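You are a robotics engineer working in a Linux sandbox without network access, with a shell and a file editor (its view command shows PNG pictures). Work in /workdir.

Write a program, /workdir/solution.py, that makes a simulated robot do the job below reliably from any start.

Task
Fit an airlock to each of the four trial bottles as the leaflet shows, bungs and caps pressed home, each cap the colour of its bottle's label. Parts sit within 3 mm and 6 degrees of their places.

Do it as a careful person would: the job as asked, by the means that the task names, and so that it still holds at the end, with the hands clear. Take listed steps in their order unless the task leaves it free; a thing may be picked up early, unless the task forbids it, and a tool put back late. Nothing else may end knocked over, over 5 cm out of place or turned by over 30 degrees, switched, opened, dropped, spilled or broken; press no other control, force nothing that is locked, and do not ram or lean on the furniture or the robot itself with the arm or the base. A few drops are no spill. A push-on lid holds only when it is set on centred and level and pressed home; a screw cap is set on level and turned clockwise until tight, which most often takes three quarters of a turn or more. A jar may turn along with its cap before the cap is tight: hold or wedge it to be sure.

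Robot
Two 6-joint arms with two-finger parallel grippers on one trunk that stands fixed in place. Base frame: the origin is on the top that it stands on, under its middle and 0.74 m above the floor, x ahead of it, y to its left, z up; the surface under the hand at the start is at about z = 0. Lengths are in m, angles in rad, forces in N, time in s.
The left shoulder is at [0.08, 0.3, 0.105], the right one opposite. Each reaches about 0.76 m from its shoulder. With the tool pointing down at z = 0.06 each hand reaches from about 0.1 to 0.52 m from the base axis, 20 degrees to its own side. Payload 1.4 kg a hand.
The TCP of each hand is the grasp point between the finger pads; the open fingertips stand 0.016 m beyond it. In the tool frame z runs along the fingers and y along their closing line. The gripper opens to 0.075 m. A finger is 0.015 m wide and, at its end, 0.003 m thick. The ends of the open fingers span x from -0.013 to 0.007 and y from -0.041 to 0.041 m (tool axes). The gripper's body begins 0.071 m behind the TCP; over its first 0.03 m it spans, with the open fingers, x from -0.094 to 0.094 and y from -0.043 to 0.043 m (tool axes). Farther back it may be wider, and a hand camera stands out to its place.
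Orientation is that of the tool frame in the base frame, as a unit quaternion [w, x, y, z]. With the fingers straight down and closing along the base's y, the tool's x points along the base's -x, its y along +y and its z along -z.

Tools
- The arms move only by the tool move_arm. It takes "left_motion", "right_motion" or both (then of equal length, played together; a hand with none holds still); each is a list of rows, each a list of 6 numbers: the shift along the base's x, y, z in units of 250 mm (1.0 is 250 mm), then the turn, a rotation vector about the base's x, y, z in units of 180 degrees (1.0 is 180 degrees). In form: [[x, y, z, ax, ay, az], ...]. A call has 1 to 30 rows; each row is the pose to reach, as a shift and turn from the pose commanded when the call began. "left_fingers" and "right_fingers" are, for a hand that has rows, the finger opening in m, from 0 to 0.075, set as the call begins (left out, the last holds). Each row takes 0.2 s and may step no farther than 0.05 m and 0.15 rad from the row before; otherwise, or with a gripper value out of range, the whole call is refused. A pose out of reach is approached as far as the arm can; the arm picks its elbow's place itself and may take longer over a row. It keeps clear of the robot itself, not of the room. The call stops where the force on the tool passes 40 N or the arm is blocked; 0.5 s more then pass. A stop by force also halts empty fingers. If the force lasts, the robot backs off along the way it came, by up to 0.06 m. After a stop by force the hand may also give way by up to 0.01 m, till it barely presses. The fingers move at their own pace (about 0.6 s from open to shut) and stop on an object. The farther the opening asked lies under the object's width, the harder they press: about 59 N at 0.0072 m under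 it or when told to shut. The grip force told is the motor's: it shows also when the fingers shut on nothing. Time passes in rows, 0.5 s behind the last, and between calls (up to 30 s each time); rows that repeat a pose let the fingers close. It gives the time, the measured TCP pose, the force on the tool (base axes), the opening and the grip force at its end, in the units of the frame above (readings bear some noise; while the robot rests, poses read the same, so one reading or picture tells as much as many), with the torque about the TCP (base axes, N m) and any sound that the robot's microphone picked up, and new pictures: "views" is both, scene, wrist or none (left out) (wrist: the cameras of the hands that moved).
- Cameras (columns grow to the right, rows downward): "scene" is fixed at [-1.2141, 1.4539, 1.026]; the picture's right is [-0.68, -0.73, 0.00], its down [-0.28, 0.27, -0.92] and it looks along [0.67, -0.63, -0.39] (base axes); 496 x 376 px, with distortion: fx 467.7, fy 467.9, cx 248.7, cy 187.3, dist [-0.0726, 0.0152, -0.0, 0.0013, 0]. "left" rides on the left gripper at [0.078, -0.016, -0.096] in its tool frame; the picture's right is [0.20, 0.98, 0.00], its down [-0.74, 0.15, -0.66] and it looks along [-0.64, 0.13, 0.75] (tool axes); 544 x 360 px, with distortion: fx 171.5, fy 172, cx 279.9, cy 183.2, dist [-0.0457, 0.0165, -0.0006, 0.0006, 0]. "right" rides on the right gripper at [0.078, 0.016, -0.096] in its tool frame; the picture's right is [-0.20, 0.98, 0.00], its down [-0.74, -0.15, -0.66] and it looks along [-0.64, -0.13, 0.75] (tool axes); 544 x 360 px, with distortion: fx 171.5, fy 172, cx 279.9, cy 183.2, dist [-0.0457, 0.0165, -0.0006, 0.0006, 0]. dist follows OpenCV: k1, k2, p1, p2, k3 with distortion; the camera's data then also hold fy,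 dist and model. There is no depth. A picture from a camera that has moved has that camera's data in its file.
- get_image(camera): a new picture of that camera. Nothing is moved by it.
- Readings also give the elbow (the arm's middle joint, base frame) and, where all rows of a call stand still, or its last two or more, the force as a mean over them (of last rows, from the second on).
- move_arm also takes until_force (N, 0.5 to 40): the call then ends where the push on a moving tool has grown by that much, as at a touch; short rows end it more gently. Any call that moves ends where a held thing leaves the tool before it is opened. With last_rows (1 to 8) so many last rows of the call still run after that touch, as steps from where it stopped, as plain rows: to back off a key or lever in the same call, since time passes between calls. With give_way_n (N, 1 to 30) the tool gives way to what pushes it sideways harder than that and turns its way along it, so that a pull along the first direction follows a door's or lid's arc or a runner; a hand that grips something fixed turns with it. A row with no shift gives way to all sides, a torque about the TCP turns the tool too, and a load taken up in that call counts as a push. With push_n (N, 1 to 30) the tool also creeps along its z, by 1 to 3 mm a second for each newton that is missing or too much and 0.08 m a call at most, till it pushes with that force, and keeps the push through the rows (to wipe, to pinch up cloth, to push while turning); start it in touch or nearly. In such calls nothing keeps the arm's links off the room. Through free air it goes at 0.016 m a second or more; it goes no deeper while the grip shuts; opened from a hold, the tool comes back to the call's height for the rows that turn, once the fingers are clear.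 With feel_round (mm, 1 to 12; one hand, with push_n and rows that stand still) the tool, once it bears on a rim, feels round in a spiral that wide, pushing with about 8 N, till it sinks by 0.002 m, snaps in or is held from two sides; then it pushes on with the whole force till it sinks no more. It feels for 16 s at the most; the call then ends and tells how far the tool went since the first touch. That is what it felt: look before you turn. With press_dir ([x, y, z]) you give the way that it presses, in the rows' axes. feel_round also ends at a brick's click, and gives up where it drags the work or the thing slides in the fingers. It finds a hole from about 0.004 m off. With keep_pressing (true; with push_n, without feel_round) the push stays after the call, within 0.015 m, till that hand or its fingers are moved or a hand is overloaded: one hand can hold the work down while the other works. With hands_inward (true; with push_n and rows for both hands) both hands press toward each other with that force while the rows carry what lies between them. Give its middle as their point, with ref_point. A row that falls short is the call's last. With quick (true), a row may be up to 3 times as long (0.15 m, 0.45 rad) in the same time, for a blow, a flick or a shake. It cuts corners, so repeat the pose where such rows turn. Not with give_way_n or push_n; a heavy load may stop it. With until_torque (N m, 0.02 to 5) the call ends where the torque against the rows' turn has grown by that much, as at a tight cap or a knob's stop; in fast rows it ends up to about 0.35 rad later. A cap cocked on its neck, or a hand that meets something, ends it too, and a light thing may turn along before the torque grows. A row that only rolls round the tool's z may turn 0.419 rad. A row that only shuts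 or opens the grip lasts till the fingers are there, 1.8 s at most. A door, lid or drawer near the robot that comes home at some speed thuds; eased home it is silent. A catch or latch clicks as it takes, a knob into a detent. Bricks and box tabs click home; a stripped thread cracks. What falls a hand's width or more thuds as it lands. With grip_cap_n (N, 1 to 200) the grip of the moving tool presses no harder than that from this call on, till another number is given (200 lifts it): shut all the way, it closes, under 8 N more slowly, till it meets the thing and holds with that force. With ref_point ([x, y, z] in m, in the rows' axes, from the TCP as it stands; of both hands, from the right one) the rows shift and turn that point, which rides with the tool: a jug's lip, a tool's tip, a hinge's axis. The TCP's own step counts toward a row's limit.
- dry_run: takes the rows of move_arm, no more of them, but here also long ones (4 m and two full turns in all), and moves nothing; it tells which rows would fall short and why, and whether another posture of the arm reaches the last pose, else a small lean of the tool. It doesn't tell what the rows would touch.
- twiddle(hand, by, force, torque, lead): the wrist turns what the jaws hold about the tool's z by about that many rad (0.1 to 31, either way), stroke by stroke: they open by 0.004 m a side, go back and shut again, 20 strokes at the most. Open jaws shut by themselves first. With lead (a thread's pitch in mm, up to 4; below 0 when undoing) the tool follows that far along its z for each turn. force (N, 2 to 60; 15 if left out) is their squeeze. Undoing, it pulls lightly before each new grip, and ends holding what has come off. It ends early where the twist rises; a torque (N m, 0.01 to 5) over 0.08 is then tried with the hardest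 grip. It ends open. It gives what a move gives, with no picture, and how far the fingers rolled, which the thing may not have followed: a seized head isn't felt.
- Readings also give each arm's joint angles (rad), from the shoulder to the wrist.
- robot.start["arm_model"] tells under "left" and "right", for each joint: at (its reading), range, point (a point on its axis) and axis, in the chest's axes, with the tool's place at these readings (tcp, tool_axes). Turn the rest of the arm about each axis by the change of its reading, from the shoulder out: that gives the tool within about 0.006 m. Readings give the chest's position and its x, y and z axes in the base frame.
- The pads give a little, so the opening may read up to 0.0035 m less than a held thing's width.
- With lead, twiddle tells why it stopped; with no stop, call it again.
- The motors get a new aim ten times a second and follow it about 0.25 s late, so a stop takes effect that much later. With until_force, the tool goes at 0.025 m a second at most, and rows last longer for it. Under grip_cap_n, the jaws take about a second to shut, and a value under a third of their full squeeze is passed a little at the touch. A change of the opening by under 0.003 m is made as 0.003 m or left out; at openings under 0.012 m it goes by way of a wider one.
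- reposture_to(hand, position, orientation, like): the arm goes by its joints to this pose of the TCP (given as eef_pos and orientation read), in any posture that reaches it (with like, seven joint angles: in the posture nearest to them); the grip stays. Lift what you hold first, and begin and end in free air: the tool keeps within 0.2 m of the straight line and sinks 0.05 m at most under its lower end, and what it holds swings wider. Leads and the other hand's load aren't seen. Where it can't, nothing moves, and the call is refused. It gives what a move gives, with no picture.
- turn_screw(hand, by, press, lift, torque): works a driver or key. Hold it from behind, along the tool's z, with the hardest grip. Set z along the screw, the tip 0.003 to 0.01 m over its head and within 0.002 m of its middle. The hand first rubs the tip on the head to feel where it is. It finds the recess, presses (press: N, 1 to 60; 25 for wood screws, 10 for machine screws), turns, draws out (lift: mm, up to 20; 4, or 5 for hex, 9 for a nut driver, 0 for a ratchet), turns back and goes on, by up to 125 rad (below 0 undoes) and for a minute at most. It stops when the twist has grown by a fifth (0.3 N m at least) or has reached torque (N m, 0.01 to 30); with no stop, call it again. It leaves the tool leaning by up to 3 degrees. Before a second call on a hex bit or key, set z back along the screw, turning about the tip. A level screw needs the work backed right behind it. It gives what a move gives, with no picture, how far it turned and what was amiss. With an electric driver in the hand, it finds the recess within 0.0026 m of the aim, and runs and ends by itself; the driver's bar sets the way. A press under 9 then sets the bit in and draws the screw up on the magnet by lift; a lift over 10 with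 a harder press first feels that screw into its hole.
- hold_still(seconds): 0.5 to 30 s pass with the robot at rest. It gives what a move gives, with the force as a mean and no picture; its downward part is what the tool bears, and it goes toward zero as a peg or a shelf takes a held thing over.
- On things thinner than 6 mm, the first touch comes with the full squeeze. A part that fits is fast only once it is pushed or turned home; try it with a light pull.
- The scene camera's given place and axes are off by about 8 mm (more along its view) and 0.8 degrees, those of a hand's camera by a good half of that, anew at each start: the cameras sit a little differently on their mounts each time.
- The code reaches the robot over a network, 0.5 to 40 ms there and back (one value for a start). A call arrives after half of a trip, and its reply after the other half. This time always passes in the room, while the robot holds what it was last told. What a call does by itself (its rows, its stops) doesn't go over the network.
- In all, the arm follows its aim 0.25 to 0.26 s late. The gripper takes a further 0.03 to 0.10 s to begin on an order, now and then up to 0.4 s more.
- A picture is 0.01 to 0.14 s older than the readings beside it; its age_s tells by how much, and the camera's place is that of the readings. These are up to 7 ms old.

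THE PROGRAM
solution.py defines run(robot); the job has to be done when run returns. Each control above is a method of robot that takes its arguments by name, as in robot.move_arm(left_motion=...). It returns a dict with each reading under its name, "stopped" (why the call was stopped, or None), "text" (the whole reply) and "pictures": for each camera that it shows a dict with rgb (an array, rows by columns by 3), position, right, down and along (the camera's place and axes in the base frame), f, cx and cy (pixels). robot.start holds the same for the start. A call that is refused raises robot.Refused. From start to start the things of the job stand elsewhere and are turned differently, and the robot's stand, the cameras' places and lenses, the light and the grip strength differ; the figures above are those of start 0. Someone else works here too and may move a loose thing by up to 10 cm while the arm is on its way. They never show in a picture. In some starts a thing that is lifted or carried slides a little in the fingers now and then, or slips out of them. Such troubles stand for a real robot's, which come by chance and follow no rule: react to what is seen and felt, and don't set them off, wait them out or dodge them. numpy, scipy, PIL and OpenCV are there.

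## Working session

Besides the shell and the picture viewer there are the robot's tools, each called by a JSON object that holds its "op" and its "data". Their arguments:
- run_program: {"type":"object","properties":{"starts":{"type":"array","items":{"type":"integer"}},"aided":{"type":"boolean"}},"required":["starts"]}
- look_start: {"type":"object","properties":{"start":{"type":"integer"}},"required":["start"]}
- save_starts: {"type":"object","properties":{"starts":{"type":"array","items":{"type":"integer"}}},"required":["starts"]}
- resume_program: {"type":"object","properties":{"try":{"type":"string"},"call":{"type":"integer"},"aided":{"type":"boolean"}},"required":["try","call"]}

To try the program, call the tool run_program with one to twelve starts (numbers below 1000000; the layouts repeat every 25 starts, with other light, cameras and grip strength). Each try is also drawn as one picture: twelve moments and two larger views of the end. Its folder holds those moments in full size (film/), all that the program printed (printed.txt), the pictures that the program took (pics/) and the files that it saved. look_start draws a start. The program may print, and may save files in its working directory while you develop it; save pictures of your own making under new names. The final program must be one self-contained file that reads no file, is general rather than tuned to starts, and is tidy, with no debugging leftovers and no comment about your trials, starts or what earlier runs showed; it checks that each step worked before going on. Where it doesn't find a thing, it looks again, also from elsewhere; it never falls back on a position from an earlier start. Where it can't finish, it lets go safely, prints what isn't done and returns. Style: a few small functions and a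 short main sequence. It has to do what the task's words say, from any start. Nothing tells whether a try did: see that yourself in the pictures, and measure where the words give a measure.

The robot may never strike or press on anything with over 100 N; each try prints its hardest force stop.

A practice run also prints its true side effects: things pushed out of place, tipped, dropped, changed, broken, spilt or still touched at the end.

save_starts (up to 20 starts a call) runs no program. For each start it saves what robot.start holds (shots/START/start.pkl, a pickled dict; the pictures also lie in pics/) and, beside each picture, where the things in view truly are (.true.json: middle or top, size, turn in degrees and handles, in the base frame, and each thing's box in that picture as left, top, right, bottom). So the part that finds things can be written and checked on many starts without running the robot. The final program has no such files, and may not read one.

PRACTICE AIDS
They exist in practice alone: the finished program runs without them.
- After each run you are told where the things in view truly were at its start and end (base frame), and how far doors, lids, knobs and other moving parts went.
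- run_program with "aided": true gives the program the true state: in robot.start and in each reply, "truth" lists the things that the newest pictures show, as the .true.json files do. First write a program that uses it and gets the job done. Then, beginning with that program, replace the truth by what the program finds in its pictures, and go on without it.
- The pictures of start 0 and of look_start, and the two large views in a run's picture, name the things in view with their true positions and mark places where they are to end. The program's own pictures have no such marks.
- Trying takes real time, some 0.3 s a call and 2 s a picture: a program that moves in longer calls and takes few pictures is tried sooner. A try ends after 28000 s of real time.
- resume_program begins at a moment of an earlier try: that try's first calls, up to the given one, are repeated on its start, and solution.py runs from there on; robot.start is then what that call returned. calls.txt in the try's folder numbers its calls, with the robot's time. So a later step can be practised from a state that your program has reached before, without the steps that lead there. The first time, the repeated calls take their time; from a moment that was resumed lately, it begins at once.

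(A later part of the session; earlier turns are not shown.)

```bash
cd /workdir; cat src/a_geometry.py src/b_shapes.py src/c_vision.py
```

```text
import itertools

import cv2
import numpy as np
from scipy.spatial.transform import Rotation

# ---------------------------------------------------------------------------- geometry

UP = np.array([0.0, 0.0, 1.0])
RANDOM = np.random.default_rng(0)


def length(v):
    return np.linalg.norm(v, axis=-1)


def unit(v):
    return v / (length(v)[..., None] + 1e-12)


def dot(a, b):
    return np.sum(a * b, axis=-1)


def turn(vector):
    """Rotation matrices of rotation vectors."""
    vector = np.asarray(vector, float)
    return Rotation.from_rotvec(vector.reshape(-1, 3)).as_matrix().reshape(vector.shape + (3,))


def turn_vector(rotation):
    return Rotation.from_matrix(rotation.reshape(-1, 3, 3)).as_rotvec().reshape(rotation.shape[:-1])


def frame(place, rotation=np.eye(3)):
    """Poses as 4 x 4 matrices. Like all helpers here, it also takes stacks."""
    place = np.asarray(place, float)
    pose = np.zeros(np.broadcast_shapes(place.shape[:-1], rotation.shape[:-2]) + (4, 4))
    pose[..., :3, :3], pose[..., :3, 3], pose[..., 3, 3] = rotation, place, 1
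    return pose


def frame_along(place, axis):
    """A pose whose z is the given axis."""
    axis = unit(np.asarray(axis, float))
    x = unit(np.cross(np.where(np.abs(axis[..., 1:2]) < 0.8, [0, 1, 0], [1, 0, 0]), axis))
    return frame(place, np.stack([x, np.cross(axis, x), axis], -1))


def inverse(pose):
    return np.linalg.inv(pose)


def carry(pose, points):
    return points @ pose[..., :3, :3].swapaxes(-1, -2) + pose[..., None, :3, 3]


def nudged(pose, step):
    """The pose shifted by step[:3] and turned about its own origin by step[3:], in outer axes."""
    step = np.asarray(step, float)
    return frame(pose[..., :3, 3] + step[..., :3], turn(step[..., 3:]) @ pose[..., :3, :3])


def shifted(pose, by):
    return frame(pose[..., :3, 3] + by, pose[..., :3, :3])


def step_between(a, b):
    """The step that nudges pose a to pose b."""
    rotation = b[..., :3, :3] @ a[..., :3, :3].swapaxes(-1, -2)
    return np.concatenate([b[..., :3, 3] - a[..., :3, 3], turn_vector(rotation)], -1)


def hand_rotation(yaw, pitch):
    """Fingers down, then leant forward by pitch, then swung about the vertical by yaw."""
    yaw, pitch = np.asarray(yaw, float)[..., None], np.asarray(pitch, float)[..., None]
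    return turn(yaw * UP) @ turn((np.pi - pitch) * [0, 1, 0])


# ---------------------------------------------------------------------------- an arm's links

LINKS = np.array([[0, 0, 0], [0.02, 0, 0.105], [0, 0, 0.264], [-0.06, 0, 0.245], [0, 0, 0.074], [0, 0, 0]])
AXES = np.array([[0, 0, 1], [0, 1, 0], [0, 1, 0], [0, 1, 0], [1, 0, 0], [0, 0, 1]])
TOOL = np.array([0.044, 0, 0.1663])
JOINT_LOW = np.array([-2.2, -1.535, 0.5, -1.535, -1.535, -2.059])
JOINT_HIGH = np.array([2.2, 2.059, 3.054, 1.535, 1.535, 2.059])


def link_frames(joints):
    """The frames of the six links and of the tool, seen from the arm's foot."""
    frames, pose = [], np.eye(4)
    for i in range(6):
        pose = pose @ frame(LINKS[i], turn(joints[..., i, None] * AXES[i]))
        frames.append(pose)
    return np.stack(frames + [pose @ frame(TOOL)], -3)


def tool_at(joints):
    return link_frames(joints)[..., 6, :, :]


def joints_for(tool):
    """The elbow-up joint angles for tool poses seen from the arm's foot; nan beyond its reach."""
    rotation = tool[..., :3, :3]
    wrist = tool[..., :3, 3] - rotation @ TOOL
    heading = np.arctan2(wrist[..., 1], wrist[..., 0])
    local = turn(-heading[..., None] * UP) @ rotation
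    pitch = np.arctan2(local[..., 0, 2], local[..., 2, 2]) % (2 * np.pi)
    side = -np.arcsin(np.clip(local[..., 1, 2], -1, 1))
    roll = np.arctan2(local[..., 1, 0], local[..., 1, 1])
    out = length(wrist[..., :2]) - LINKS[4, 2] * np.sin(pitch) - LINKS[1, 0]
    up = wrist[..., 2] - LINKS[4, 2] * np.cos(pitch) - LINKS[1, 2]
    upper, fore = length(LINKS[2:4])
    cosine = (out ** 2 + up ** 2 - upper ** 2 - fore ** 2) / (2 * upper * fore)
    bend = np.arccos(np.where(np.abs(cosine) < 0.98, cosine, np.nan))
    shoulder = np.arctan2(out, up) - np.arctan2(fore * np.sin(bend), upper + fore * np.cos(bend))
    elbow = bend - np.arctan2(LINKS[3, 0], LINKS[3, 2])
    return np.stack([heading, shoulder, elbow, pitch - shoulder - elbow, side, roll], -1)
# ---------------------------------------------------------------------------- shapes


class Shape:
    """Solids (centre, half sizes, round or not) and edge samples (point, direction, two face normals)."""

    def __init__(self, solids, edges):
        self.solids = np.reshape(solids, (-1, 7)).astype(float)
        self.edges = np.reshape(edges, (-1, 4, 3)).astype(float)

    def __add__(self, other):
        return Shape(np.vstack([self.solids, other.solids]), np.vstack([self.edges, other.edges]))


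def box(half_x, half_y, bottom, top, x=0.0, y=0.0):
    centre = np.array([x, y, (bottom + top) / 2])
    half, edges = np.array([half_x, half_y, (top - bottom) / 2]), []
    for i in range(3):
        along, a, b = np.roll(np.eye(3), i, 0)
        steps = np.arange(0.002 - half @ along, half @ along, 0.006)
        edges += [[centre + half * (u + v) + t * along, along, u, v] for u in (a, -a) for v in (b, -b) for t in steps]
    return Shape([*centre, *half, 0], edges)


def cone(bottom, top, bottom_radius, top_radius=None, sides=40):
    top_radius = top_radius or bottom_radius

    def spoke(i):
        return np.array([np.cos(2 * np.pi * i / sides), np.sin(2 * np.pi * i / sides), 0])

    def face(i):
        return unit(spoke(i) * (top - bottom) + UP * (bottom_radius - top_radius))

    edges = []
    for i in range(sides):
        low, high = bottom_radius * spoke(i) + bottom * UP, top_radius * spoke(i) + top * UP
        around = np.cross(UP, spoke(i))
        edges += [[low, around, face(i), -UP], [high, around, face(i), UP]]
        edges += [[low + t * unit(high - low), unit(high - low), face(i - 0.5), face(i + 0.5)]
                  for t in np.arange(0.001, length(high - low), 0.0025)]
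    radius = (bottom_radius + top_radius) / 2
    return Shape([0, 0, (bottom + top) / 2, radius, radius, (top - bottom) / 2, 1], edges)


class Thing:
    """A shape at a pose, with the name of the colour that it shows."""

    def __init__(self, shape, pose, colour=None):
        self.shape, self.pose, self.colour = shape, pose, colour

    @property
    def place(self):
        return self.pose[:3, 3]

    @property
    def axis(self):
        return self.pose[:3, 2]

    def contour(self, eye):
        """Where its surface turns away from the eye: points, their directions and outward normals."""
        edges = self.shape.edges @ self.pose[:3, :3].T
        sight = edges[:, 0] + self.place - eye
        on = (dot(edges[:, 2], sight) > 0) != (dot(edges[:, 3], sight) > 0)
        edges, outward = edges[on], unit(np.cross(edges[on, 1], sight[on]))
        return eye + sight[on], edges[:, 1], outward * np.sign(dot(outward, edges[:, 2] + edges[:, 3]))[:, None]


class Scene:
    """The solids of some things, for distances and lines of sight."""

    def __init__(self, things):
        self.inward = inverse(np.concatenate([t.pose @ frame(t.shape.solids[:, :3]) for t in things]))
        solids = np.concatenate([t.shape.solids for t in things])
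        self.half, self.round = solids[:, 3:6], solids[:, 6] > 0

    def gaps(self, centres, radii=0.0):
        """Each ball's distance from the nearest solid: negative for an overlap, 0.03 at the most."""
        flat, radii = centres.reshape(-1, 3), np.broadcast_to(radii, centres.shape[:-1]).ravel()
        nearest = radii + 0.03
        for inward, half, is_round in zip(self.inward, self.half, self.round):
            local = np.abs(inward[:3, :3] @ flat.T + inward[:3, 3:])
            near = np.nonzero((local - half[:, None]).max(0) < nearest)[0]
            beyond = local[:, near].T - half
            if is_round:
                beyond = np.c_[np.hypot(*local[:2, near]) - half[0], beyond[:, 2]]
            gap = length(np.maximum(beyond, 0)) + np.minimum(beyond.max(1), 0)
            nearest[near] = np.minimum(nearest[near], gap)
        return (nearest - radii).reshape(centres.shape[:-1])

    def hides(self, eye, points):
        """Which points lie behind a solid, seen from the eye."""
        start = carry(self.inward, eye[None])
        way, half = carry(self.inward, points) - start + 1e-9, self.half[:, None] - 0.0012
        first, last = (-start - np.sign(way) * half) / way, (-start + np.sign(way) * half) / way
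        square = dot(way[..., :2], way[..., :2])
        middle = -dot(start[..., :2], way[..., :2]) / square
        chord = middle ** 2 - (dot(start[..., :2], start[..., :2]) - half[..., 0] ** 2) / square
        chord = np.sign(chord) * np.sqrt(np.abs(chord))
        first[self.round, :, :2] = (middle - chord)[self.round, :, None]
        last[self.round, :, :2] = (middle + chord)[self.round, :, None]
        return (np.maximum(first.max(-1), 0) < np.minimum(last.min(-1), 1)).any(0)


# ---------------------------------------------------------------------------- the workplace
# Places are in the board's frame: from the middle of the mat, on the table, x away from the robot.

MAT_HALF, MAT_TOP = np.array([0.16, 0.38]), 0.009
BLOCK_HALF, BLOCK_TOP = 0.049, 0.036
NECKS = np.array([[-0.06, y, 0.146] for y in (0.12, 0.04, -0.04, -0.12)])

MAT = Thing(box(*MAT_HALF, 0, MAT_TOP), np.eye(4), "not wood")
RACK = Thing(box(0.046, 0.175, MAT_TOP, 0.021) + box(0.028, 0.175, 0.114, 0.122), frame([-0.06, 0, 0]), "wood")
BLOCK = Thing(box(BLOCK_HALF, BLOCK_HALF, MAT_TOP, BLOCK_TOP), frame([0.075, 0.26, 0]), "wood")
BOTTLE_NECKS = [Thing(cone(-0.022, 0, 0.018), frame(neck), "not wood") for neck in NECKS]
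LANDMARKS = [MAT, RACK, BLOCK, *BOTTLE_NECKS]
FURNITURE = LANDMARKS + [
    *(Thing(cone(-0.125, -0.04, 0.034), frame(neck)) for neck in NECKS),                    # bottles
    *(Thing(cone(0.02, 0.127, 0.007), frame([-0.06, y, 0])) for y in (-0.165, 0.165)),      # the rack's posts
    Thing(box(1, 1, -0.2, 0), np.eye(4)),                                                   # table
    Thing(box(0.2, 1, 0, 1, x=0.57) + box(1, 0.2, 0, 1, y=-0.85), np.eye(4)),               # walls
]
LEAFLET = Thing(box(0.02, 0.225, 0, 0.305, x=0.02), frame([0.178, 0, 0], turn([0, 0.53, 0])))
# ---------------------------------------------------------------------------- pictures


def ramp(value, low, high):
    return np.clip((value - low) / (high - low), 0, 1)


def pick_pixels(image, pixels):
    pixels = pixels.astype(np.float32).reshape(-1, pixels.shape[-2], 2)
    return cv2.remap(image, pixels, None, cv2.INTER_LINEAR, borderMode=cv2.BORDER_REPLICATE)


class View:
    """A hand camera's picture, with the camera's true pose as far as it is known."""

    def __init__(self, picture, joints, pose):
        self.image = cv2.GaussianBlur(picture["rgb"].astype(np.float32), (0, 0), 0.7)
        self.focus, self.centre = np.array([picture["f"], picture["fy"]]), np.array([picture["cx"], picture["cy"]])
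        self.distortion, self.joints, self.pose = picture["dist"], joints, pose
        self.free = np.ones(self.image.shape[:2], np.uint8)
        self.maps, self.table_colour = {}, None

    @property
    def eye(self):
        return self.pose[:3, 3]

    def project(self, points):
        local = (points - self.eye) @ self.pose[:3, :3]
        flat = local[..., :2] / np.maximum(local[..., 2:], 1e-3)
        k1, k2, p1, p2, _ = self.distortion
        square = np.minimum(dot(flat, flat), 6)[..., None]
        scale = 1 + k1 * square + k2 * square ** 2 + 2 * (flat @ [p2, p1])[..., None]
        return self.focus * (flat * scale + square * [p2, p1]) + self.centre

    def shows(self, pixels):
        """Which pixels lie in the picture and clear of the camera's own hand."""
        corner = np.array(self.free.shape[::-1]) - 3
        column, row = np.moveaxis(np.clip(pixels, 0, corner).astype(int), -1, 0)
        return ((pixels > 2) & (pixels < corner)).all(-1) & (self.free[row, column] > 0)

    def sees(self, points, scene):
        seen = self.shows(self.project(points))
        seen[seen] = ~scene.hides(self.eye, points[seen])
        return seen

    def likeness(self, colour):
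        if colour not in self.maps:
            self.maps[colour] = colour_map(self, colour).astype(np.float32)
        return self.maps[colour]


def colour_map(view, colour):
    """How much each pixel looks like a material, judged against the colour of the table."""
    if colour in ("wood", "not wood"):
        wood = ramp(view.image[..., 0] - 0.8 * view.image[..., 2], 10, 80)
        return wood if colour == "wood" else 1 - wood
    relative = (view.image + 8) / (view.table_colour + 8)
    red, light, blue = np.moveaxis(np.log(relative), -1, 0)
    red, blue = red - light, blue - light
    crimson = ramp(blue + 0.3 * red, 0.15, 0.27)
    pale = ramp(relative @ [-0.69, 0, 1], 0.33, 0.62) * ramp(blue - red, 0.75, 0.6)
    return {"table": lambda: ramp(blue - red, 0.2, 0.1),
            "bung": lambda: ramp(red + blue, 0.17, 0.35) * ramp(red, 0.1, 0.3) * (1 - crimson),
            "body": lambda: ramp(red, -0.42, -0.32) * (0.6 * ramp(relative @ [-3.15, 2.63, 1.11], 0.55, 1.5)
                                                       + 0.4 * pale * ramp(red, -0.05, -0.22)),
            "cup": lambda: ramp(red, -0.3, -0.16) * ramp(red, 0.2, 0) * (0.8 * pale * ramp(blue - red, 0.05, 0.2)
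                                                                         + 0.2 * ramp(light, -0.6, -0.2)),
            "red": lambda: ramp(red + blue, 0.35, 0.55) * crimson,
            "yellow": lambda: ramp(blue, -0.25, -0.5) * ramp(red, 0.3, 0.15) * ramp(red, -0.4, -0.2),
            "green": lambda: ramp(red, -0.28, -0.45) * ramp(blue, 0.15, 0),
            "blue": lambda: ramp(blue, 0.33, 0.48) * ramp(red, -0.15, -0.3)}[colour]()


def table_colour(views, scene):
    spots = np.mgrid[-0.25:0.3:0.02, -0.56:0.52:0.02, 0:1].reshape(3, -1).T + 0.002 * UP
    spots = spots[(np.abs(spots[:, :2]) > MAT_HALF + 0.02).any(1)]
    return np.median(np.vstack([pick_pixels(view.image, view.project(spots))[0, view.sees(spots, scene)]
                                for view in views]), 0)


def find_leaflet(views, scene):
    """Slide the leaflet along the mat to where it hides the table's wood."""
    across = np.arange(-0.45, 0.45, 0.005)
    points, wood, seen = carry(LEAFLET.pose, np.array([[0, y, z] for z in (0.015, 0.03) for y in across])), 0, 0.01
    for view in views:
        weight = view.sees(points, scene) * (view.eye[2] - points[:, 2] > 0.1)
        wood = wood + weight * pick_pixels(view.likeness("table"), view.project(points))[0]
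        seen = seen + weight
    slides = across[np.abs(across) < 0.2]
    covered = np.abs(points[:, 1] - slides[:, None]) < 0.212
    return Thing(LEAFLET.shape, shifted(LEAFLET.pose, [0, slides[np.argmin(covered @ (wood / seen))], 0]))


def outline(view, thing, scene):
    """The visible points of a thing's outline, their pixels, outward normals and pixel gradients."""
    points, along, outward = thing.contour(view.eye)
    seen = view.sees(points, scene)
    points, along, outward = points[seen], along[seen], outward[seen]
    pixels = view.project(points)
    normals = unit(view.project(points + 1e-4 * along) - pixels) @ [[0, 1], [-1, 0]]
    rate = dot(view.project(points + 1e-4 * outward) - pixels, normals)[:, None] / 1e-4
    return points, pixels, normals * np.sign(rate), outward * np.abs(rate)


def edge_offsets(view, colour, pixels, normals, reach):
    """How far along each normal the colour ends, in pixels, and how clearly."""
    steps = np.arange(-reach - 2, reach + 2.1, 0.5)
    lines = pixels[:, None] + steps[:, None] * normals[:, None]
    colours, like = pick_pixels(view.image, lines), pick_pixels(view.likeness(colour), lines)
    contrast = length(colours[:, 5:-3] - colours[:, 3:-5]) * ramp(like[:, :-8] - like[:, 8:], 0, 0.3)
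    contrast *= view.shows(lines[:, 4:-4])
    steps, each = steps[4:-4], np.arange(len(pixels))
    best = np.argmax(np.sqrt(contrast) * np.exp(-0.5 * (steps / reach) ** 2), 1).clip(1, len(steps) - 2)
    best = (best + np.argmax([contrast[each, best + i] for i in (-1, 0, 1)], 0) - 1).clip(1, len(steps) - 2)
    before, peak, after = (contrast[each, best + i] for i in (-1, 0, 1))
    fine = np.clip(0.5 * (before - after) / np.minimum(before - 2 * peak + after, -1e-6), -0.5, 0.5)
    return steps[best] + 0.5 * fine, ramp(peak, 4, 20) * (peak >= np.maximum(before, after))


def edge_evidence(view, things, scene, reach, pivot):
    """Normal equations for the nudge about the pivot that brings the things onto their edges."""
    weight, pull, spread = np.zeros((6, 6)), np.zeros(6), max(0.5, reach / 3)
    for thing in things:
        points, pixels, normals, gradients = outline(view, thing, scene)
        if len(points):
            offsets, clarity = edge_offsets(view, thing.colour, pixels, normals, reach)
            slopes = np.c_[gradients, np.cross(points - pivot, gradients)]
            trust = clarity / (1 + (offsets / spread) ** 2) ** 2 / (3 * spread ** 2)
            weight, pull = weight + (slopes.T * trust) @ slopes, pull + slopes.T @ (trust * offsets)
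    return weight, pull


def softened(weight, pull, spread):
    """The evidence that is left once an independent error of this spread is allowed for."""
    soft = np.linalg.inv(np.eye(6) + weight * spread ** 2)
    return soft @ weight, soft @ pull


# ---------------------------------------------------------------------------- calibration

ERROR_SPREAD = np.repeat([0.02, 0.02, 0.05, 0.05, 0.006, 0.006], 3)     # foot, joint zeros, camera mount
PLAY = np.repeat([0.0005, 0.0015], 3)                                   # what no such error explains


class Calibration:
    """An arm's true foot, joint zeros and camera mount, found from the board's edges in its pictures."""

    def __init__(self, foot, mount):
        self.rough_foot, self.rough_mount = foot, mount
        self.errors, self.records = np.zeros(18), []

    @property
    def foot(self):
        return nudged(self.rough_foot, self.errors[:6])

    @property
    def mount(self):
        return nudged(self.rough_mount, self.errors[12:])

    def links(self, joints):
        return self.foot @ link_frames(joints + self.errors[6:12])

    def tool(self, joints):
        return self.links(joints)[..., 6, :, :]

    def joints(self, tool):
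        return joints_for(inverse(self.foot) @ tool) - self.errors[6:12]

    def camera(self, joints):
        return self.tool(joints) @ self.mount

    def find_board(self, views):
        """Move the origin to where the pictures best show the dark mat on the wooden table."""
        share = np.linspace(-1, 1, 15)
        rim = np.array([[t, side] for t in share for side in (-1, 1)] + [[side, t] for t in share for side in (-1, 1)])
        band = np.pad(np.vstack([rim * (MAT_HALF + 0.025), rim * (MAT_HALF - 0.025)]), [(0, 0), (0, 1)])
        middles = np.mgrid[0.22:0.45:0.01, -0.13:0.135:0.01, 0:1].reshape(3, -1).T
        wood, seen = 0, 0
        for view in views:
            pixels = view.project(middles[:, None] + band)
            shown = view.shows(pixels)
            wood, seen = wood + shown * pick_pixels(view.likeness("wood"), pixels), seen + shown
        outside, inside = np.split((wood - seen * np.sum(wood) / np.sum(seen)) / (seen + 1), 2, axis=1)
        self.rough_foot = shifted(self.rough_foot, -middles[np.argmax((outside - inside).sum(1))])
        for view in views:
            view.pose = self.camera(view.joints)

    def fit(self, views, scene, reaches):
        """Take in the views, narrowing the search for edges step by step, and correct their poses."""
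        for reach in reaches:
            marks = LANDMARKS if reach < 10 else LANDMARKS[:3]
            evidence = [edge_evidence(view, marks, scene, reach, view.eye) for view in views]
            fresh = [(view.joints, view.pose, *softened(weight, -pull, PLAY))
                     for view, (weight, pull) in zip(views, evidence)]
            self.solve(self.records + fresh)
            for view, (joints, pose, weight, pull) in zip(views, fresh):
                step = step_between(pose, self.camera(joints))
                view.pose = nudged(pose, step + PLAY ** 2 * (pull - weight @ step))
        self.records += fresh

    def solve(self, records):
        joints, poses, weights, pulls = map(np.array, zip(*records))
        errors, steps = self.errors, []
        for change in np.vstack([np.zeros(18), 1e-5 * np.eye(18)]):
            self.errors = errors + change
            steps.append(step_between(poses, self.camera(joints)))
        slopes = np.moveaxis((np.array(steps[1:]) - steps[0]) / 1e-5, 0, 1)
        weight = (slopes @ weights @ slopes.swapaxes(1, 2)).sum(0) + np.diag(ERROR_SPREAD ** -2)
        pull = (slopes @ (pulls[..., None] - weights @ steps[0][..., None])).sum(0)[:, 0]
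        self.errors = errors + np.linalg.solve(weight, pull - errors / ERROR_SPREAD ** 2)
```

```bash
cd /workdir; cat src/d_parts.py
```

```text
# ---------------------------------------------------------------------------- the parts


class Kind:
    """A kind of part, with z up as it is fitted and lengths in mm.

    sections: bottom, top and their radii. grips: heights down to which the fingers may reach. squeeze: N.
    seat: height of its middle over the neck once it is let go. entry: how far it goes in to get there.
    """

    def __init__(self, name, sections, grips, squeeze, seat, entry):
        sections = np.array(sections) / 1000
        self.grips, self.squeeze, self.seat, self.entry = np.array(grips) / 1000, squeeze, seat / 1000, entry / 1000
        self.name, self.shape = name, sum((cone(*s) for s in sections[1:]), cone(*sections[0]))
        rims = np.c_[sections[:, :2].ravel(), sections[:, 2:].ravel()]
        self.half_length, self.radius = rims.max(0)
        heights = np.linspace(-1, 1, int(self.half_length / 0.003) + 2) * (self.half_length - 0.002)
        radii = np.interp(heights, *rims.T)
        self.balls, self.weight_height = np.c_[np.outer(heights, UP), radii], heights @ radii / radii.sum()
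        self.balls[:, 3] = np.minimum(radii, self.half_length - np.abs(heights) + 0.006)
        self.skin = np.array([[r * np.cos(t), r * np.sin(t), h] for h, r in [*rims, *zip(heights, radii)]
                              for t in np.linspace(0, 2 * np.pi, 20, endpoint=False)])
        self.outlines = np.array([self.outline_from(angle) for angle in np.radians(np.arange(5, 180, 10))])

    def outline_from(self, angle, count=48):
        """Evenly spread points and normals of the outline, for an eye that far from z toward x."""
        eye, thing = 0.25 * np.array([np.sin(angle), 0, np.cos(angle)]), Thing(self.shape, np.eye(4))
        points, _, outward = thing.contour(eye)
        outer = ~Scene([thing]).hides(eye, eye + 2 * (points + 0.0015 * outward - eye))
        points, outward = points[outer], outward[outer]
        rays, chosen = unit(points - eye), [0]
        while len(chosen) < count:
            chosen.append(np.argmin((rays @ rays[chosen].T).max(1)))
        return points[chosen], outward[chosen]


BUNG = Kind("bung", [(-15.5, 0, 11.2, 14), (0, 15.5, 16.3, 16.3)], grips=[4], squeeze=20, seat=0, entry=15.5)
BODY = Kind("body", [(-46, -20, 4, 4), (-20, -15, 7, 7), (-15, -5, 7, 17), (-5, 46, 17, 17)],
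            grips=[2, 18], squeeze=30, seat=35.3, entry=26)
CUP = Kind("cup", [(-19, 19, 11, 10.4)], grips=[2], squeeze=12, seat=82, entry=18.5)
CAP = Kind("cap", [(-7.5, 7.5, 20.3, 20.3)], grips=[-5], squeeze=20, seat=78, entry=11)
CAP_COLOURS = ("red", "yellow", "green", "blue")
ALL_PARTS = [(BUNG, "bung"), (BODY, "body"), (CUP, "cup")] * 4 + [(CAP, colour) for colour in CAP_COLOURS]


class Part(Thing):
    def __init__(self, kind, pose, colour):
        super().__init__(kind.shape, pose, colour)
        self.kind = kind


def ground_height(points, block=True):
    x, y = points[..., 0], points[..., 1]
    on_mat = (np.abs(x) < MAT_HALF[0]) & (np.abs(y) < MAT_HALF[1])
    on_block = (np.maximum(np.abs(x - BLOCK.place[0]), np.abs(y - BLOCK.place[1])) < BLOCK_HALF) & block
    return np.where(on_block, BLOCK_TOP, MAT_TOP * on_mat)


def resting(kind, poses):
    """The poses, raised or lowered until the part touches the ground. A stem stands in the block's holes."""
    points, block = carry(poses, kind.skin), (kind is not BODY) | (poses[..., 2, 2, None] < 0.95)
    return shifted(poses, (ground_height(points, block) - points[..., 2]).max(-1)[..., None] * UP)


def toppled(kind, poses):
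    """The resting poses, tilted until the part's weight sinks no farther."""
    tilts = np.pad([[0, 0]] + [[np.cos(t), np.sin(t)] for t in np.arange(8) * np.pi / 4], [(0, 0), (3, 1)])
    for angle in [0.05] * 12 + [0.025, 0.012, 0.006]:
        tries = resting(kind, nudged(poses[:, None], angle * tilts))
        heights = tries[..., 2, 3] + kind.weight_height * tries[..., 2, 2] + 0.001 * angle * length(tilts)
        poses = tries[np.arange(len(poses)), heights.argmin(1)]
    return poses


def view_weights(views, place, scene):
    """How much each view can tell about a place; the six best count."""
    weights = np.array([view.sees(place[None], scene)[0] * ramp(length(view.eye - place), 0.6, 0.15) ** 2
                        for view in views])
    return weights * (weights >= np.sort(weights)[-6:][0])


def match(part, poses, views, weights, fringe=0.002):
    """How well the part's colour ends within the fringe of each pose's outline: 1 at best, 0 for nothing."""
    places, axes, score, seen = poses[:, :3, 3], poses[:, :3, 2], np.zeros(len(poses)), 0.15
    for view, weight in zip(views, weights):
        if weight > 0:
            to_eye = unit(view.eye - places)
            side = unit(np.cross(axes, to_eye))
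            facing = frame(places, np.stack([np.cross(side, axes), side, axes], -1))
            outlines = part.kind.outlines[(np.degrees(np.arccos(0.999 * dot(axes, to_eye))) // 10).astype(int)]
            inside, outside = (view.project(carry(facing, outlines[:, 0] + by * outlines[:, 1]))
                               for by in (-fringe, fringe))
            shown, likeness = view.shows(inside) & view.shows(outside), view.likeness(part.colour)
            contrast = pick_pixels(likeness, inside) - pick_pixels(likeness, outside)
            score = score + weight * (np.tanh(2.5 * contrast) * shown).mean(1)
            seen = seen + weight * shown.mean(1)
    return score / seen


def refine(part, poses, views, scene, keep=(12, 8, 5, 4, 3, 2, 1)):
    """Give the part the resting pose, from about these groups of poses, that fits the views best."""
    weights = view_weights(views, part.place, scene)
    for count, fringe in zip(keep, (0.007, 0.005, 0.004, 0.003, 0.002, 0.002, 0.0015)):
        poses = resting(part.kind, poses)
        scores = match(part, poses.reshape(-1, 4, 4), views, weights, fringe).reshape(poses.shape[:2])
        order = np.argsort(-scores.max(1))[:count]
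        leaders = toppled(part.kind, poses[order, scores.argmax(1)[order]])
        slides = RANDOM.normal(0, fringe, (len(leaders), 40, 6)) * [0.5, 0.5, 0, 0, 0, 20]
        poses = nudged(leaders[:, None], slides * (np.arange(40) > 0)[:, None])
    part.pose = poses[0, 0]
    return scores.max()


def rough_poses(kind, near):
    """Groups of poses about a place, one group for each way that a part may lie or stand."""
    axes = [UP, -UP] + [[np.cos(t), np.sin(t), rise] for t in np.arange(16) * np.pi / 8 for rise in (0, 0.6)]
    span = np.linspace(-1, 1, 7) * (0.7 * kind.half_length + 0.005)
    return frame_along(near + np.array([[x, y, 0] for x in span for y in span]), np.array(axes)[:, None])


def colour_votes(colour, grid, views):
    """How much more the views show of the colour at each grid point than round about."""
    votes, seen = 0, 0.15
    for view in views:
        pixels = view.project(grid)
        weight = view.shows(pixels) * ramp(length(grid - view.eye), 0.6, 0.15) ** 2
        votes, seen = votes + weight * pick_pixels(view.likeness(colour), pixels), seen + weight
    return cv2.GaussianBlur(votes / seen, (0, 0), 1) - cv2.GaussianBlur(votes / seen, (0, 0), 5)


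def likely_places(kind, colour, views, scene):
    """Free places on the table where the colour stands out, the likeliest first."""
    grid = np.moveaxis(np.mgrid[-0.36:0.35:0.006, -0.62:0.54:0.006, 0:1], 0, -1)[:, :, 0]
    grid[..., 2] = ground_height(grid) + 0.014
    votes = np.max([colour_votes(colour, grid + rise * UP, views) for rise in [0] + [0.04] * (kind is BODY)], 0)
    votes *= scene.gaps(grid) > 0.004
    peaks = (votes == cv2.dilate(votes, np.ones((7, 7)))) & (votes > 0.08)
    return grid[peaks][np.argsort(-votes[peaks])]


def clashes(part, others):
    return Scene(others).gaps(carry(part.pose, part.kind.balls[1:-1, :3])).min() < 0.002 if others else False


def find_parts(wanted, views, fixtures, known):
    """As many of the wanted parts (kind, colour) as the views show besides the known ones."""
    scene, guesses, found = Scene(fixtures), [], []
    for kind, colour in dict.fromkeys(wanted):
        tries = 3 * wanted.count((kind, colour)) + (10 if kind in (BODY, CUP) else 2)
        for place in likely_places(kind, colour, views, Scene(fixtures + known))[:tries]:
            part = Part(kind, frame(place), colour)
            guesses.append((refine(part, rough_poses(kind, place), views, scene) * (1.3 if kind is BODY else 1), part))
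    obstacles = [thing for thing in fixtures if thing not in (MAT, BLOCK)] + known
    for score, part in sorted(guesses, key=lambda guess: -guess[0]):
        sort = (part.kind, part.colour)
        if score > 0.33 and sum(p.colour == part.colour for p in found) < wanted.count(sort) \
                and not clashes(part, obstacles + found):
            part.score = score
            found.append(part)
    return found


def snap_to_edges(part, views, others, trust):
    """Fit a part's pose to its edges. `trust` weighs the nudges away from the pose that it has."""
    start = part.pose
    for reach in (5, 4, 3, 2, 2):
        scene, weight, pull = Scene(others + [part]), trust, trust @ step_between(part.pose, start)
        for view in views:
            more = softened(*edge_evidence(view, [part], scene, reach, part.place), PLAY / 2)
            weight, pull = weight + more[0], pull + more[1]
        part.pose = nudged(part.pose, np.linalg.solve(weight, pull))


def turn_closed_end_up(part, views, scene):
    """Let a cup's z point to its closed end. The open end looks dark."""
    evidence = 0.05 * part.axis[2]
    for view, end in itertools.product(views, (1, -1)):
        face = part.place + end * (part.kind.half_length + 0.001) * part.axis
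        weight = ramp(end * unit(view.eye - face) @ part.axis, 0.15, 0.6) * view_weights([view], face, scene)[0]
        shade = pick_pixels(view.image, view.project(face[None]))[0, 0, 1] / view.table_colour[1]
        evidence += end * weight * np.clip(np.log(shade / 0.5 + 1e-6), -0.5, 0.5)
    part.pose = frame_along(part.place, part.axis * (1 if evidence >= 0 else -1))
    return abs(evidence)


def read_labels(views, scene):
    """The colours of the bottles' labels, in the order of NECKS."""
    around = np.array([[0.036 * np.cos(t), 0.036 * np.sin(t), -depth]
                       for t in np.arange(0, 2 * np.pi, 0.15) for depth in np.arange(0.05, 0.12, 0.004)])
    shares = np.zeros((len(NECKS), len(CAP_COLOURS)))
    for (i, neck), view in itertools.product(enumerate(NECKS), views):
        seen = view.sees(neck + around, scene) & (dot(unit(view.eye - neck - around), around * [1, 1, 0]) > 0.018)
        shares[i] += [pick_pixels(view.likeness(c), view.project(neck + around))[0] @ seen for c in CAP_COLOURS]
    shares = (shares + 1) / (shares + 1).sum(0)
    order = max(itertools.permutations(range(len(NECKS))), key=lambda order: shares[range(len(NECKS)), order].sum())
    return [CAP_COLOURS[i] for i in order], shares[range(len(NECKS)), order].min()
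```

```bash
cd /workdir; cat src/e_arms.py src/f_routes.py src/g_survey.py src/h_grasps.py src/i_bench.py
```

```text
# ---------------------------------------------------------------------------- the arms

WIDE_OPEN = 0.075
FINGER = np.array([[7, 0, 11], [-6, 0, 11], [7, 3, 11], [-6, 3, 11], [7, 0, -80], [7, 28, -62], [7, 28, -82],
                   [-58, 0, -40], [-90, 0, -60], [-90, 28, -80]]) / 1000
PALM = np.array([[x, y, z] for x in (-94, 7) for y in (-46, 46) for z in (-66, -140)]) / 1000

# Balls (x, y, z, radius) that cover a finger, the rest of the hand, and the upper arm, forearm and wrist.
FINGER_BALLS = np.array([[4, 1, 11, 3], [-4, 1, 11, 3], [2, 3, 2, 5], [-9, 3, 1, 5], [0, 6, -11, 7], [-17, 6, -12, 7],
                         [-3, 9, -26, 11], [-28, 8, -27, 11], [-8, 14, -48, 17], [-44, 14, -52, 18],
                         [-76, 14, -69, 20], [-8, 14, -72, 18]]) / 1000
HAND_BALLS = np.array([[-18, 24, -82, 27], [-18, -24, -82, 27], [-68, 24, -82, 29], [-68, -24, -82, 29],
                       [-44, 0, -120, 37], [-44, 0, -166, 38], [5, 0, -124, 11], [30, 0, -121, 12],
                       [55, 0, -118, 17]]) / 1000
LINK_BALLS = {1: np.array([[0, 0, 190, 45], [0, 0, 264, 58]]) / 1000,
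              2: np.array([[-50, 0, 50, 50], [-60, 0, 100, 40], [-60, 0, 150, 40], [-60, 0, 200, 40]]) / 1000,
              3: np.array([[0, 0, 0, 47], [-66, 0, 74, 44], [-40, 0, 30, 38]]) / 1000}
CAMERA_BALL = np.array([0, 0, -0.018, 0.021])
STIFFNESS = np.array([70, 70, 70, 9, 9, 9])     # of the joints, in N m per rad


class Trouble(Exception):
    """A step did not go as planned."""


def eased(count):
    share = np.arange(1, count + 1) / count
    return share * share * (3 - 2 * share)


class Arm:
    """One arm: its readings, what it holds, and its moves, all in true poses in the board's frame."""

    def __init__(self, robot, side):
        self.robot, self.side, self.table_colour = robot, side, None
        self.load, self.grip, self.heard = None, None, ""
        self.foot = np.array([*robot.start["arm_model"][side]["point"][0][:2], 0])
        self.take(robot.start)
        self.aim = self.reading
        picture = robot.start["pictures"][side]
        axes = Rotation.from_matrix(np.transpose([picture[k] for k in ("right", "down", "along")])).as_matrix()
        self.model = Calibration(frame(self.foot), inverse(self.reading) @ frame(picture["position"] - self.foot, axes))

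    def take(self, reply):
        rotation = Rotation.from_quat(np.roll(reply[self.side + "_orientation"], -1)).as_matrix()
        self.reading = frame(np.array(reply[self.side + "_eef_pos"]) - self.foot, rotation)
        self.joints, self.opening = joints_for(self.reading), reply[self.side + "_gripper_width"]

    @property
    def tool(self):
        return self.model.tool(self.joints)

    def send(self, aims, fingers=None, **options):
        """Play aims, given as the arm would read them. Returns why it stopped, if it did."""
        if fingers is not None:
            options[self.side + "_fingers"] = float(np.clip(fingers, 0, WIDE_OPEN))
        for first in range(0, len(aims), 30):
            rows = step_between(self.aim, np.array(aims[first:first + 30])) / np.repeat([0.25, np.pi], 3)
            reply = self.robot.move_arm(**{self.side + "_motion": rows.tolist()}, **options)
            self.take(reply)
            self.aim, self.heard = aims[first:first + 30][-1], self.heard + str(reply.get("heard", ""))
            if reply["stopped"]:
                self.aim = self.reading
                return reply["stopped"]

    def swing(self, joints, **options):
        """Go straight in joint space."""
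        start = joints_for(self.aim)
        samples = tool_at(start + np.linspace(0, 1, 21)[:, None] * (joints - start))
        steps = step_between(samples[:-1], samples[1:])
        count = int(30 * max(length(steps[:, :3]).max() / 0.04, length(steps[:, 3:]).max() / 0.13)) + 1
        aims = tool_at(start + np.append(eased(count), 1)[:, None] * (joints - start))
        stopped = self.send(aims, **options)
        miss = step_between(self.aim, self.reading)
        self.aim = nudged(self.aim, 0.5 * miss)
        if stopped or length(miss[:3]) > 0.02 or length(miss[3:]) > 0.1:
            self.aim = self.reading
            raise Trouble(f"the {self.side} arm was held up ({stopped or 'it fell short'})")

    def move(self, aims, **options):
        stopped = self.send(aims, **options)
        if stopped:
            raise Trouble(f"the {self.side} arm was held up ({stopped})")

    def step_to(self, tool):
        step = step_between(self.reading, tool_at(np.nan_to_num(self.model.joints(tool), nan=0)))
        if joint_slack(self.model.joints(tool)) < -0.03:
            raise Trouble(f"the {self.side} arm cannot reach that far")
        return step

    def glide(self, tool, pace=0.012):
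        """Go straight to a pose nearby, making up for what the arm misses its aim by at present."""
        step = self.step_to(tool)
        count = int(1.5 * max(length(step[:3]) / pace, length(step[3:]) / 0.1)) + 1
        self.move(nudged(self.aim, np.append(eased(count), 1)[:, None] * step))

    def settle(self, tool, point=np.zeros(3), tolerance=0.0005):
        """Bring a point of the hand right over its place. Friction repeats itself if the hand comes from above."""
        for attempt in range(5):
            miss = carry(tool, point[None])[0] - carry(self.tool, point[None])[0]
            if attempt and length(miss[:2]) < tolerance and abs(miss[2]) < 0.0015:
                return
            aim = nudged(self.aim, self.step_to(tool) * (0.8 if attempt else 1))
            self.move(shifted(aim, np.array([[0.005], [0.005], [0.0025], [0], [0]]) * UP))

    def press(self, joints, point, force):
        """Bend the soft joints from these angles so that the point presses straight down."""
        links = self.model.links(joints)[:6]
        axes = (links[:, :3, :3] @ AXES[..., None])[..., 0]
        torques = -force * np.cross(axes, point - links[:, :3, 3])[:, 2]
        start, end = joints_for(self.aim), joints + torques / STIFFNESS
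        count = int(np.abs(end - start).max() / 0.03) + 2
        return self.send(tool_at(start + np.append(eased(count), 1)[:, None] * (end - start)))

    def set_fingers(self, opening, **options):
        self.send([self.aim] * 2, opening, **options)

    def look(self):
        view = View(self.robot.get_image(camera=self.side)["pictures"][self.side], self.joints, self.model.mount)
        for corners in (PALM, *((FINGER + [0, self.opening / 2, 0]) * [1, side, 1] for side in (1, -1))):
            cv2.fillConvexPoly(view.free, cv2.convexHull(view.project(corners).round().astype(np.int32)), 0)
        view.free = cv2.erode(view.free, np.ones((5, 5), np.uint8))
        view.pose, view.table_colour = self.model.camera(self.joints), self.table_colour
        return view

    def held(self):
        """The part in the fingers, if any, at its present pose."""
        if self.load:
            self.load.pose = self.tool @ self.grip
        return [self.load] if self.load else []

    def load_balls(self):
        if self.load:
            balls = self.load.kind.balls
            return np.c_[carry(self.grip, balls[:, :3]), balls[:, 3]]

    def balls(self, joints, opening, load=None):
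        """Centres and radii of balls that cover the arm, and the load (balls in the tool's frame)."""
        finger = FINGER_BALLS + [0, opening / 2, 0, 0]
        camera = np.append(carry(self.model.mount, CAMERA_BALL[None, :3]), CAMERA_BALL[3])
        hand = np.vstack([finger, finger * [1, -1, 1, 1], HAND_BALLS, camera] + ([] if load is None else [load]))
        links, groups = self.model.links(joints), {**LINK_BALLS, 6: hand}
        centres = np.concatenate([carry(links[..., i, :, :], group[:, :3]) for i, group in groups.items()], -2)
        return centres, np.concatenate([group[:, 3] for group in groups.values()])

    def clearance(self, joints, scene, opening, load=None):
        return scene.gaps(*self.balls(joints, opening, load)).min(-1)

    def as_thing(self):
        centres, radii = self.balls(self.joints, self.opening)
        return Thing(Shape(np.c_[centres, np.outer(radii, [1, 1, 0.85]), np.ones(len(radii))], []), np.eye(4))


def joint_slack(joints):
    """How far the joints are from their nearest limit; negative for a pose out of reach."""
    return np.nan_to_num(np.minimum(joints - JOINT_LOW, JOINT_HIGH - joints).min(-1), nan=-1)
# ---------------------------------------------------------------------------- routes


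def free_lines(arm, starts, ends, scene, opening, load, margins):
    """Which straight lines in joint space keep their distance; it may be less at their two ends."""
    starts, ends = np.broadcast_arrays(starts, ends)
    span = np.abs(ends - starts) @ [0.45, 0.45, 0.35, 0.25, 0.18, 0.12]
    share = np.linspace(0, 1, int(span.max() / 0.025) + 3)
    along = span[:, None] * share
    needed = np.minimum(margins[0] + 0.08 * along, margins[1] + 0.08 * (span[:, None] - along)).clip(None, 0.018)
    joints = starts[:, None] + share[:, None] * (ends - starts)[:, None]
    return (arm.clearance(joints, scene, opening, load) >= needed).all(1)


def route(arm, goal, scene, opening, load=None):
    """Joint angles to pass on the way to the goal, found among random stops in between."""
    start = arm.joints
    first, last = arm.clearance(np.array([start, goal]), scene, opening, load) - 0.002
    if free_lines(arm, start[None], goal, scene, opening, load, (first, last))[0]:
        return [goal]
    for spread in (0.2, 0.35, 0.6):
        stops = start + RANDOM.uniform(0, 1, (300, 1)) * (goal - start) + RANDOM.normal(0, spread, (300, 6))
        stops = stops.clip(JOINT_LOW + 0.12, JOINT_HIGH - 0.12)
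        stops = stops[(arm.clearance(stops, scene, opening, load) > 0.025) & (stops[:, 2] > 0.6)]
        stops = stops[np.argsort(length(stops - start) + length(stops - goal))[:60]]
        if not len(stops):
            continue
        early = free_lines(arm, start, stops, scene, opening, load, (first, 1))
        late = free_lines(arm, stops, goal, scene, opening, load, (1, last))
        if (early & late).any():
            return [stops[np.argmax(early & late)], goal]
        for stop in stops[early][:8] if late.any() else []:
            joined = free_lines(arm, stop, stops[late][:12], scene, opening, load, (1, 1))
            if joined.any():
                return [stop, stops[late][np.argmax(joined)], goal]
    raise Trouble(f"no free way for the {arm.side} arm")
# ---------------------------------------------------------------------------- the first look round

# Poses of the left hand (x, y, z in the base frame, yaw and pitch in degrees); the right hand mirrors them.
SURVEY = [(0.46, 0.36, 0.19, 20, 20), (0.37, 0.40, 0.16, 120, -20), (0.44, 0.17, 0.19, 100, -25),
          (0.39, 0.18, 0.19, -40, 40), (0.35, 0.32, 0.16, -110, -30), (0.32, 0.39, 0.15, -80, -30),
          (0.16, 0.14, 0.20, -80, 35), (0.17, 0.15, 0.18, -10, 20), (0.25, 0.30, 0.17, -30, 15),
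          (0.18, 0.43, 0.15, 20, 10)]
REST = (0.22, 0.42, 0.27, 25, 40)
UNSEEN = [Thing(box(1, 1, -0.2, 0.1) + box(0.07, 0.23, 0, 0.15, x=0.27) + box(0.2, 1, 0, 1, x=0.78), np.eye(4))]


def posture(arm, pose):
    x, y, z, yaw, pitch = np.array(pose) * ([1, -1, 1, -1, 1] if arm.side == "right" else 1)
    return joints_for(frame([x, y, z] - arm.foot, hand_rotation(*np.radians([yaw, pitch]))))


def look_round(arm):
    """Pictures from all survey poses, on ways that are safe wherever the board lies."""
    scene, views = Scene(UNSEEN), []
    arm.swing(joints_for(frame(arm.reading[:3, 3] + 0.05 * UP, turn([0, -0.15, 0]) @ arm.reading[:3, :3])),
              fingers=WIDE_OPEN)
    for pose in [*SURVEY, REST]:
        for joints in route(arm, posture(arm, pose), scene, WIDE_OPEN):
            arm.swing(joints)
        views.append(arm.look())
    return views
# ---------------------------------------------------------------------------- choosing grasps

YAWS = np.radians(np.arange(-180, 180, 10))
PITCHES = np.radians([*range(-130, 0, 10), *range(0, 60, 5), *range(60, 131, 10)])
LIFT, ROOM = 0.04, 0.006
FINGERTIP = np.array([[0.007, 0, 0.013], [-0.006, 0, 0.013]])


def grasps(kind):
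    """Tool poses in the part's frame, by hold and by yaw about its axis, and how good each hold is."""
    pitch, low, depth = (a.ravel() for a in np.meshgrid(PITCHES, kind.grips, [0.003, 0.007]))
    pinch = np.c_[np.full_like(depth, -0.001), 0 * depth, depth]
    down = np.c_[np.sin(pitch), 0 * pitch, np.cos(pitch)]
    height = low + dot(FINGERTIP[:, None] - pinch, down).max(0)
    poses = frame(height[:, None, None] * UP, hand_rotation(YAWS, pitch[:, None])) @ frame(-pinch)[:, None]
    return poses, 1 - 0.15 * (depth > 0.005) - 0.1 * (low > kind.grips[0]) - 0.12 * np.abs(pitch - 0.7)


def comfort(arm, tools, rise, scene, opening):
    """From 0 to 1: how far the arm is from its limits and from other things, at each pose and above it."""
    joints = arm.model.joints(shifted(tools[..., None, :, :], np.linspace(0, rise, 3)[:, None] * UP))
    result = ramp(joint_slack(joints).min(-1), 0.03, 0.2)
    centres, radii = arm.balls(joints[result > 0], opening)
    room = scene.gaps(centres, radii) / np.clip(0.5 * radii, 0.002, 0.012)
    result[result > 0] *= ramp(room.min((-1, -2)), 0.2, 1.2)
    return result


class Move:
    """A way to take a part and to put it at a goal."""

    def __init__(self, merit, arm, part, grasp, goal, placing):
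        self.merit, self.arm, self.part, self.grasp, self.goal, self.placing = merit, arm, part, grasp, goal, placing


def best_move(bench, part, goal, rise, pose=None):
    """The best way for either arm to bring the part, from its pose or another one, to the goal."""
    poses, liking = grasps(part.kind)
    best, opening = None, 2 * (part.kind.radius + ROOM)
    for arm in bench.arms:
        scene = Scene(bench.things(arm, without=part))
        taking = comfort(arm, (part.pose if pose is None else pose) @ poses, LIFT, scene, opening)
        holds = np.nonzero(taking.max(1))[0]
        if len(holds):
            putting = comfort(arm, goal @ poses[holds], rise, scene, opening - ROOM)
            merit = np.sqrt(taking[holds].max(1) * putting.max(1)) * liking[holds]
            i = merit.argmax()
            if merit[i] > (best.merit if best else 0):
                hold = poses[holds[i]]
                best = Move(merit[i], arm, part, hold[taking[holds[i]].argmax()], goal, hold[putting[i].argmax()])
    return best
# ---------------------------------------------------------------------------- the bench


class Bench:
    """What is known of the arms, the furniture and the parts."""

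    def __init__(self, robot):
        self.arms = [Arm(robot, "left"), Arm(robot, "right")]
        self.fixtures, self.views, self.loose, self.fitted = list(FURNITURE), [], [], []

    def survey(self):
        scene = Scene(FURNITURE)
        for arm in self.arms:
            views = look_round(arm)
            self.take_bearings(arm, views)
        self.fixtures.append(find_leaflet(self.views, scene))

    def take_bearings(self, arm, views):
        scene = Scene(FURNITURE)
        arm.model.find_board(views)
        arm.model.fit(views, scene, [28, 22, 16, 12, 9, 6, 4, 3, 2, 2])
        arm.table_colour = table_colour(views, scene)
        for view in views:
            view.table_colour = arm.table_colour
        self.views += views
        foot = arm.model.foot[:3, 3] * [1, 1, 0]
        self.fixtures.append(Thing(cone(0, 0.15, 0.055) + box(0.045, 0.105, 0, 0.025), frame(foot)))
        self.fixtures.append(Thing(cone(0, 0.9, 0.04), frame(foot - arm.foot)))

    def things(self, arm, without=None):
        """All that the arm can run into."""
        parts = [part for part in self.loose + self.fitted if part is not without]
        return self.fixtures + parts + [other.as_thing() for other in self.arms if other is not arm]

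    def go(self, arm, joints):
        for stop in route(arm, joints, Scene(self.things(arm)), arm.opening, arm.load_balls()):
            arm.swing(stop)

    def back_off(self, arm):
        """Draw the hand out straight, on the line that gets it clear of all things soonest."""
        tool, share = arm.tool, np.linspace(0, 1, 5)[:, None]
        ways = np.vstack([share * UP - (1 - share) * tool[:3, 2], tool[:3, 0], tool[:3, 0] + UP])
        lines = shifted(tool, unit(ways)[:, None] * np.arange(0.005, 0.08, 0.005)[:, None])
        joints = arm.model.joints(lines)
        room = arm.clearance(np.nan_to_num(joints), Scene(self.things(arm)), arm.opening, arm.load_balls())
        room = np.where(joint_slack(joints) > 0.02, room.clip(None, 0.014), -0.01)
        best = np.argmax(room.sum(1) + 10 * room[:, :8].min(1))
        arm.glide(lines[best, room[best].argmax()])

    def look(self, arm):
        view = arm.look()
        arm.model.fit([view], Scene(self.things(arm) + arm.held()), [4, 3, 2, 2])
        return view
```

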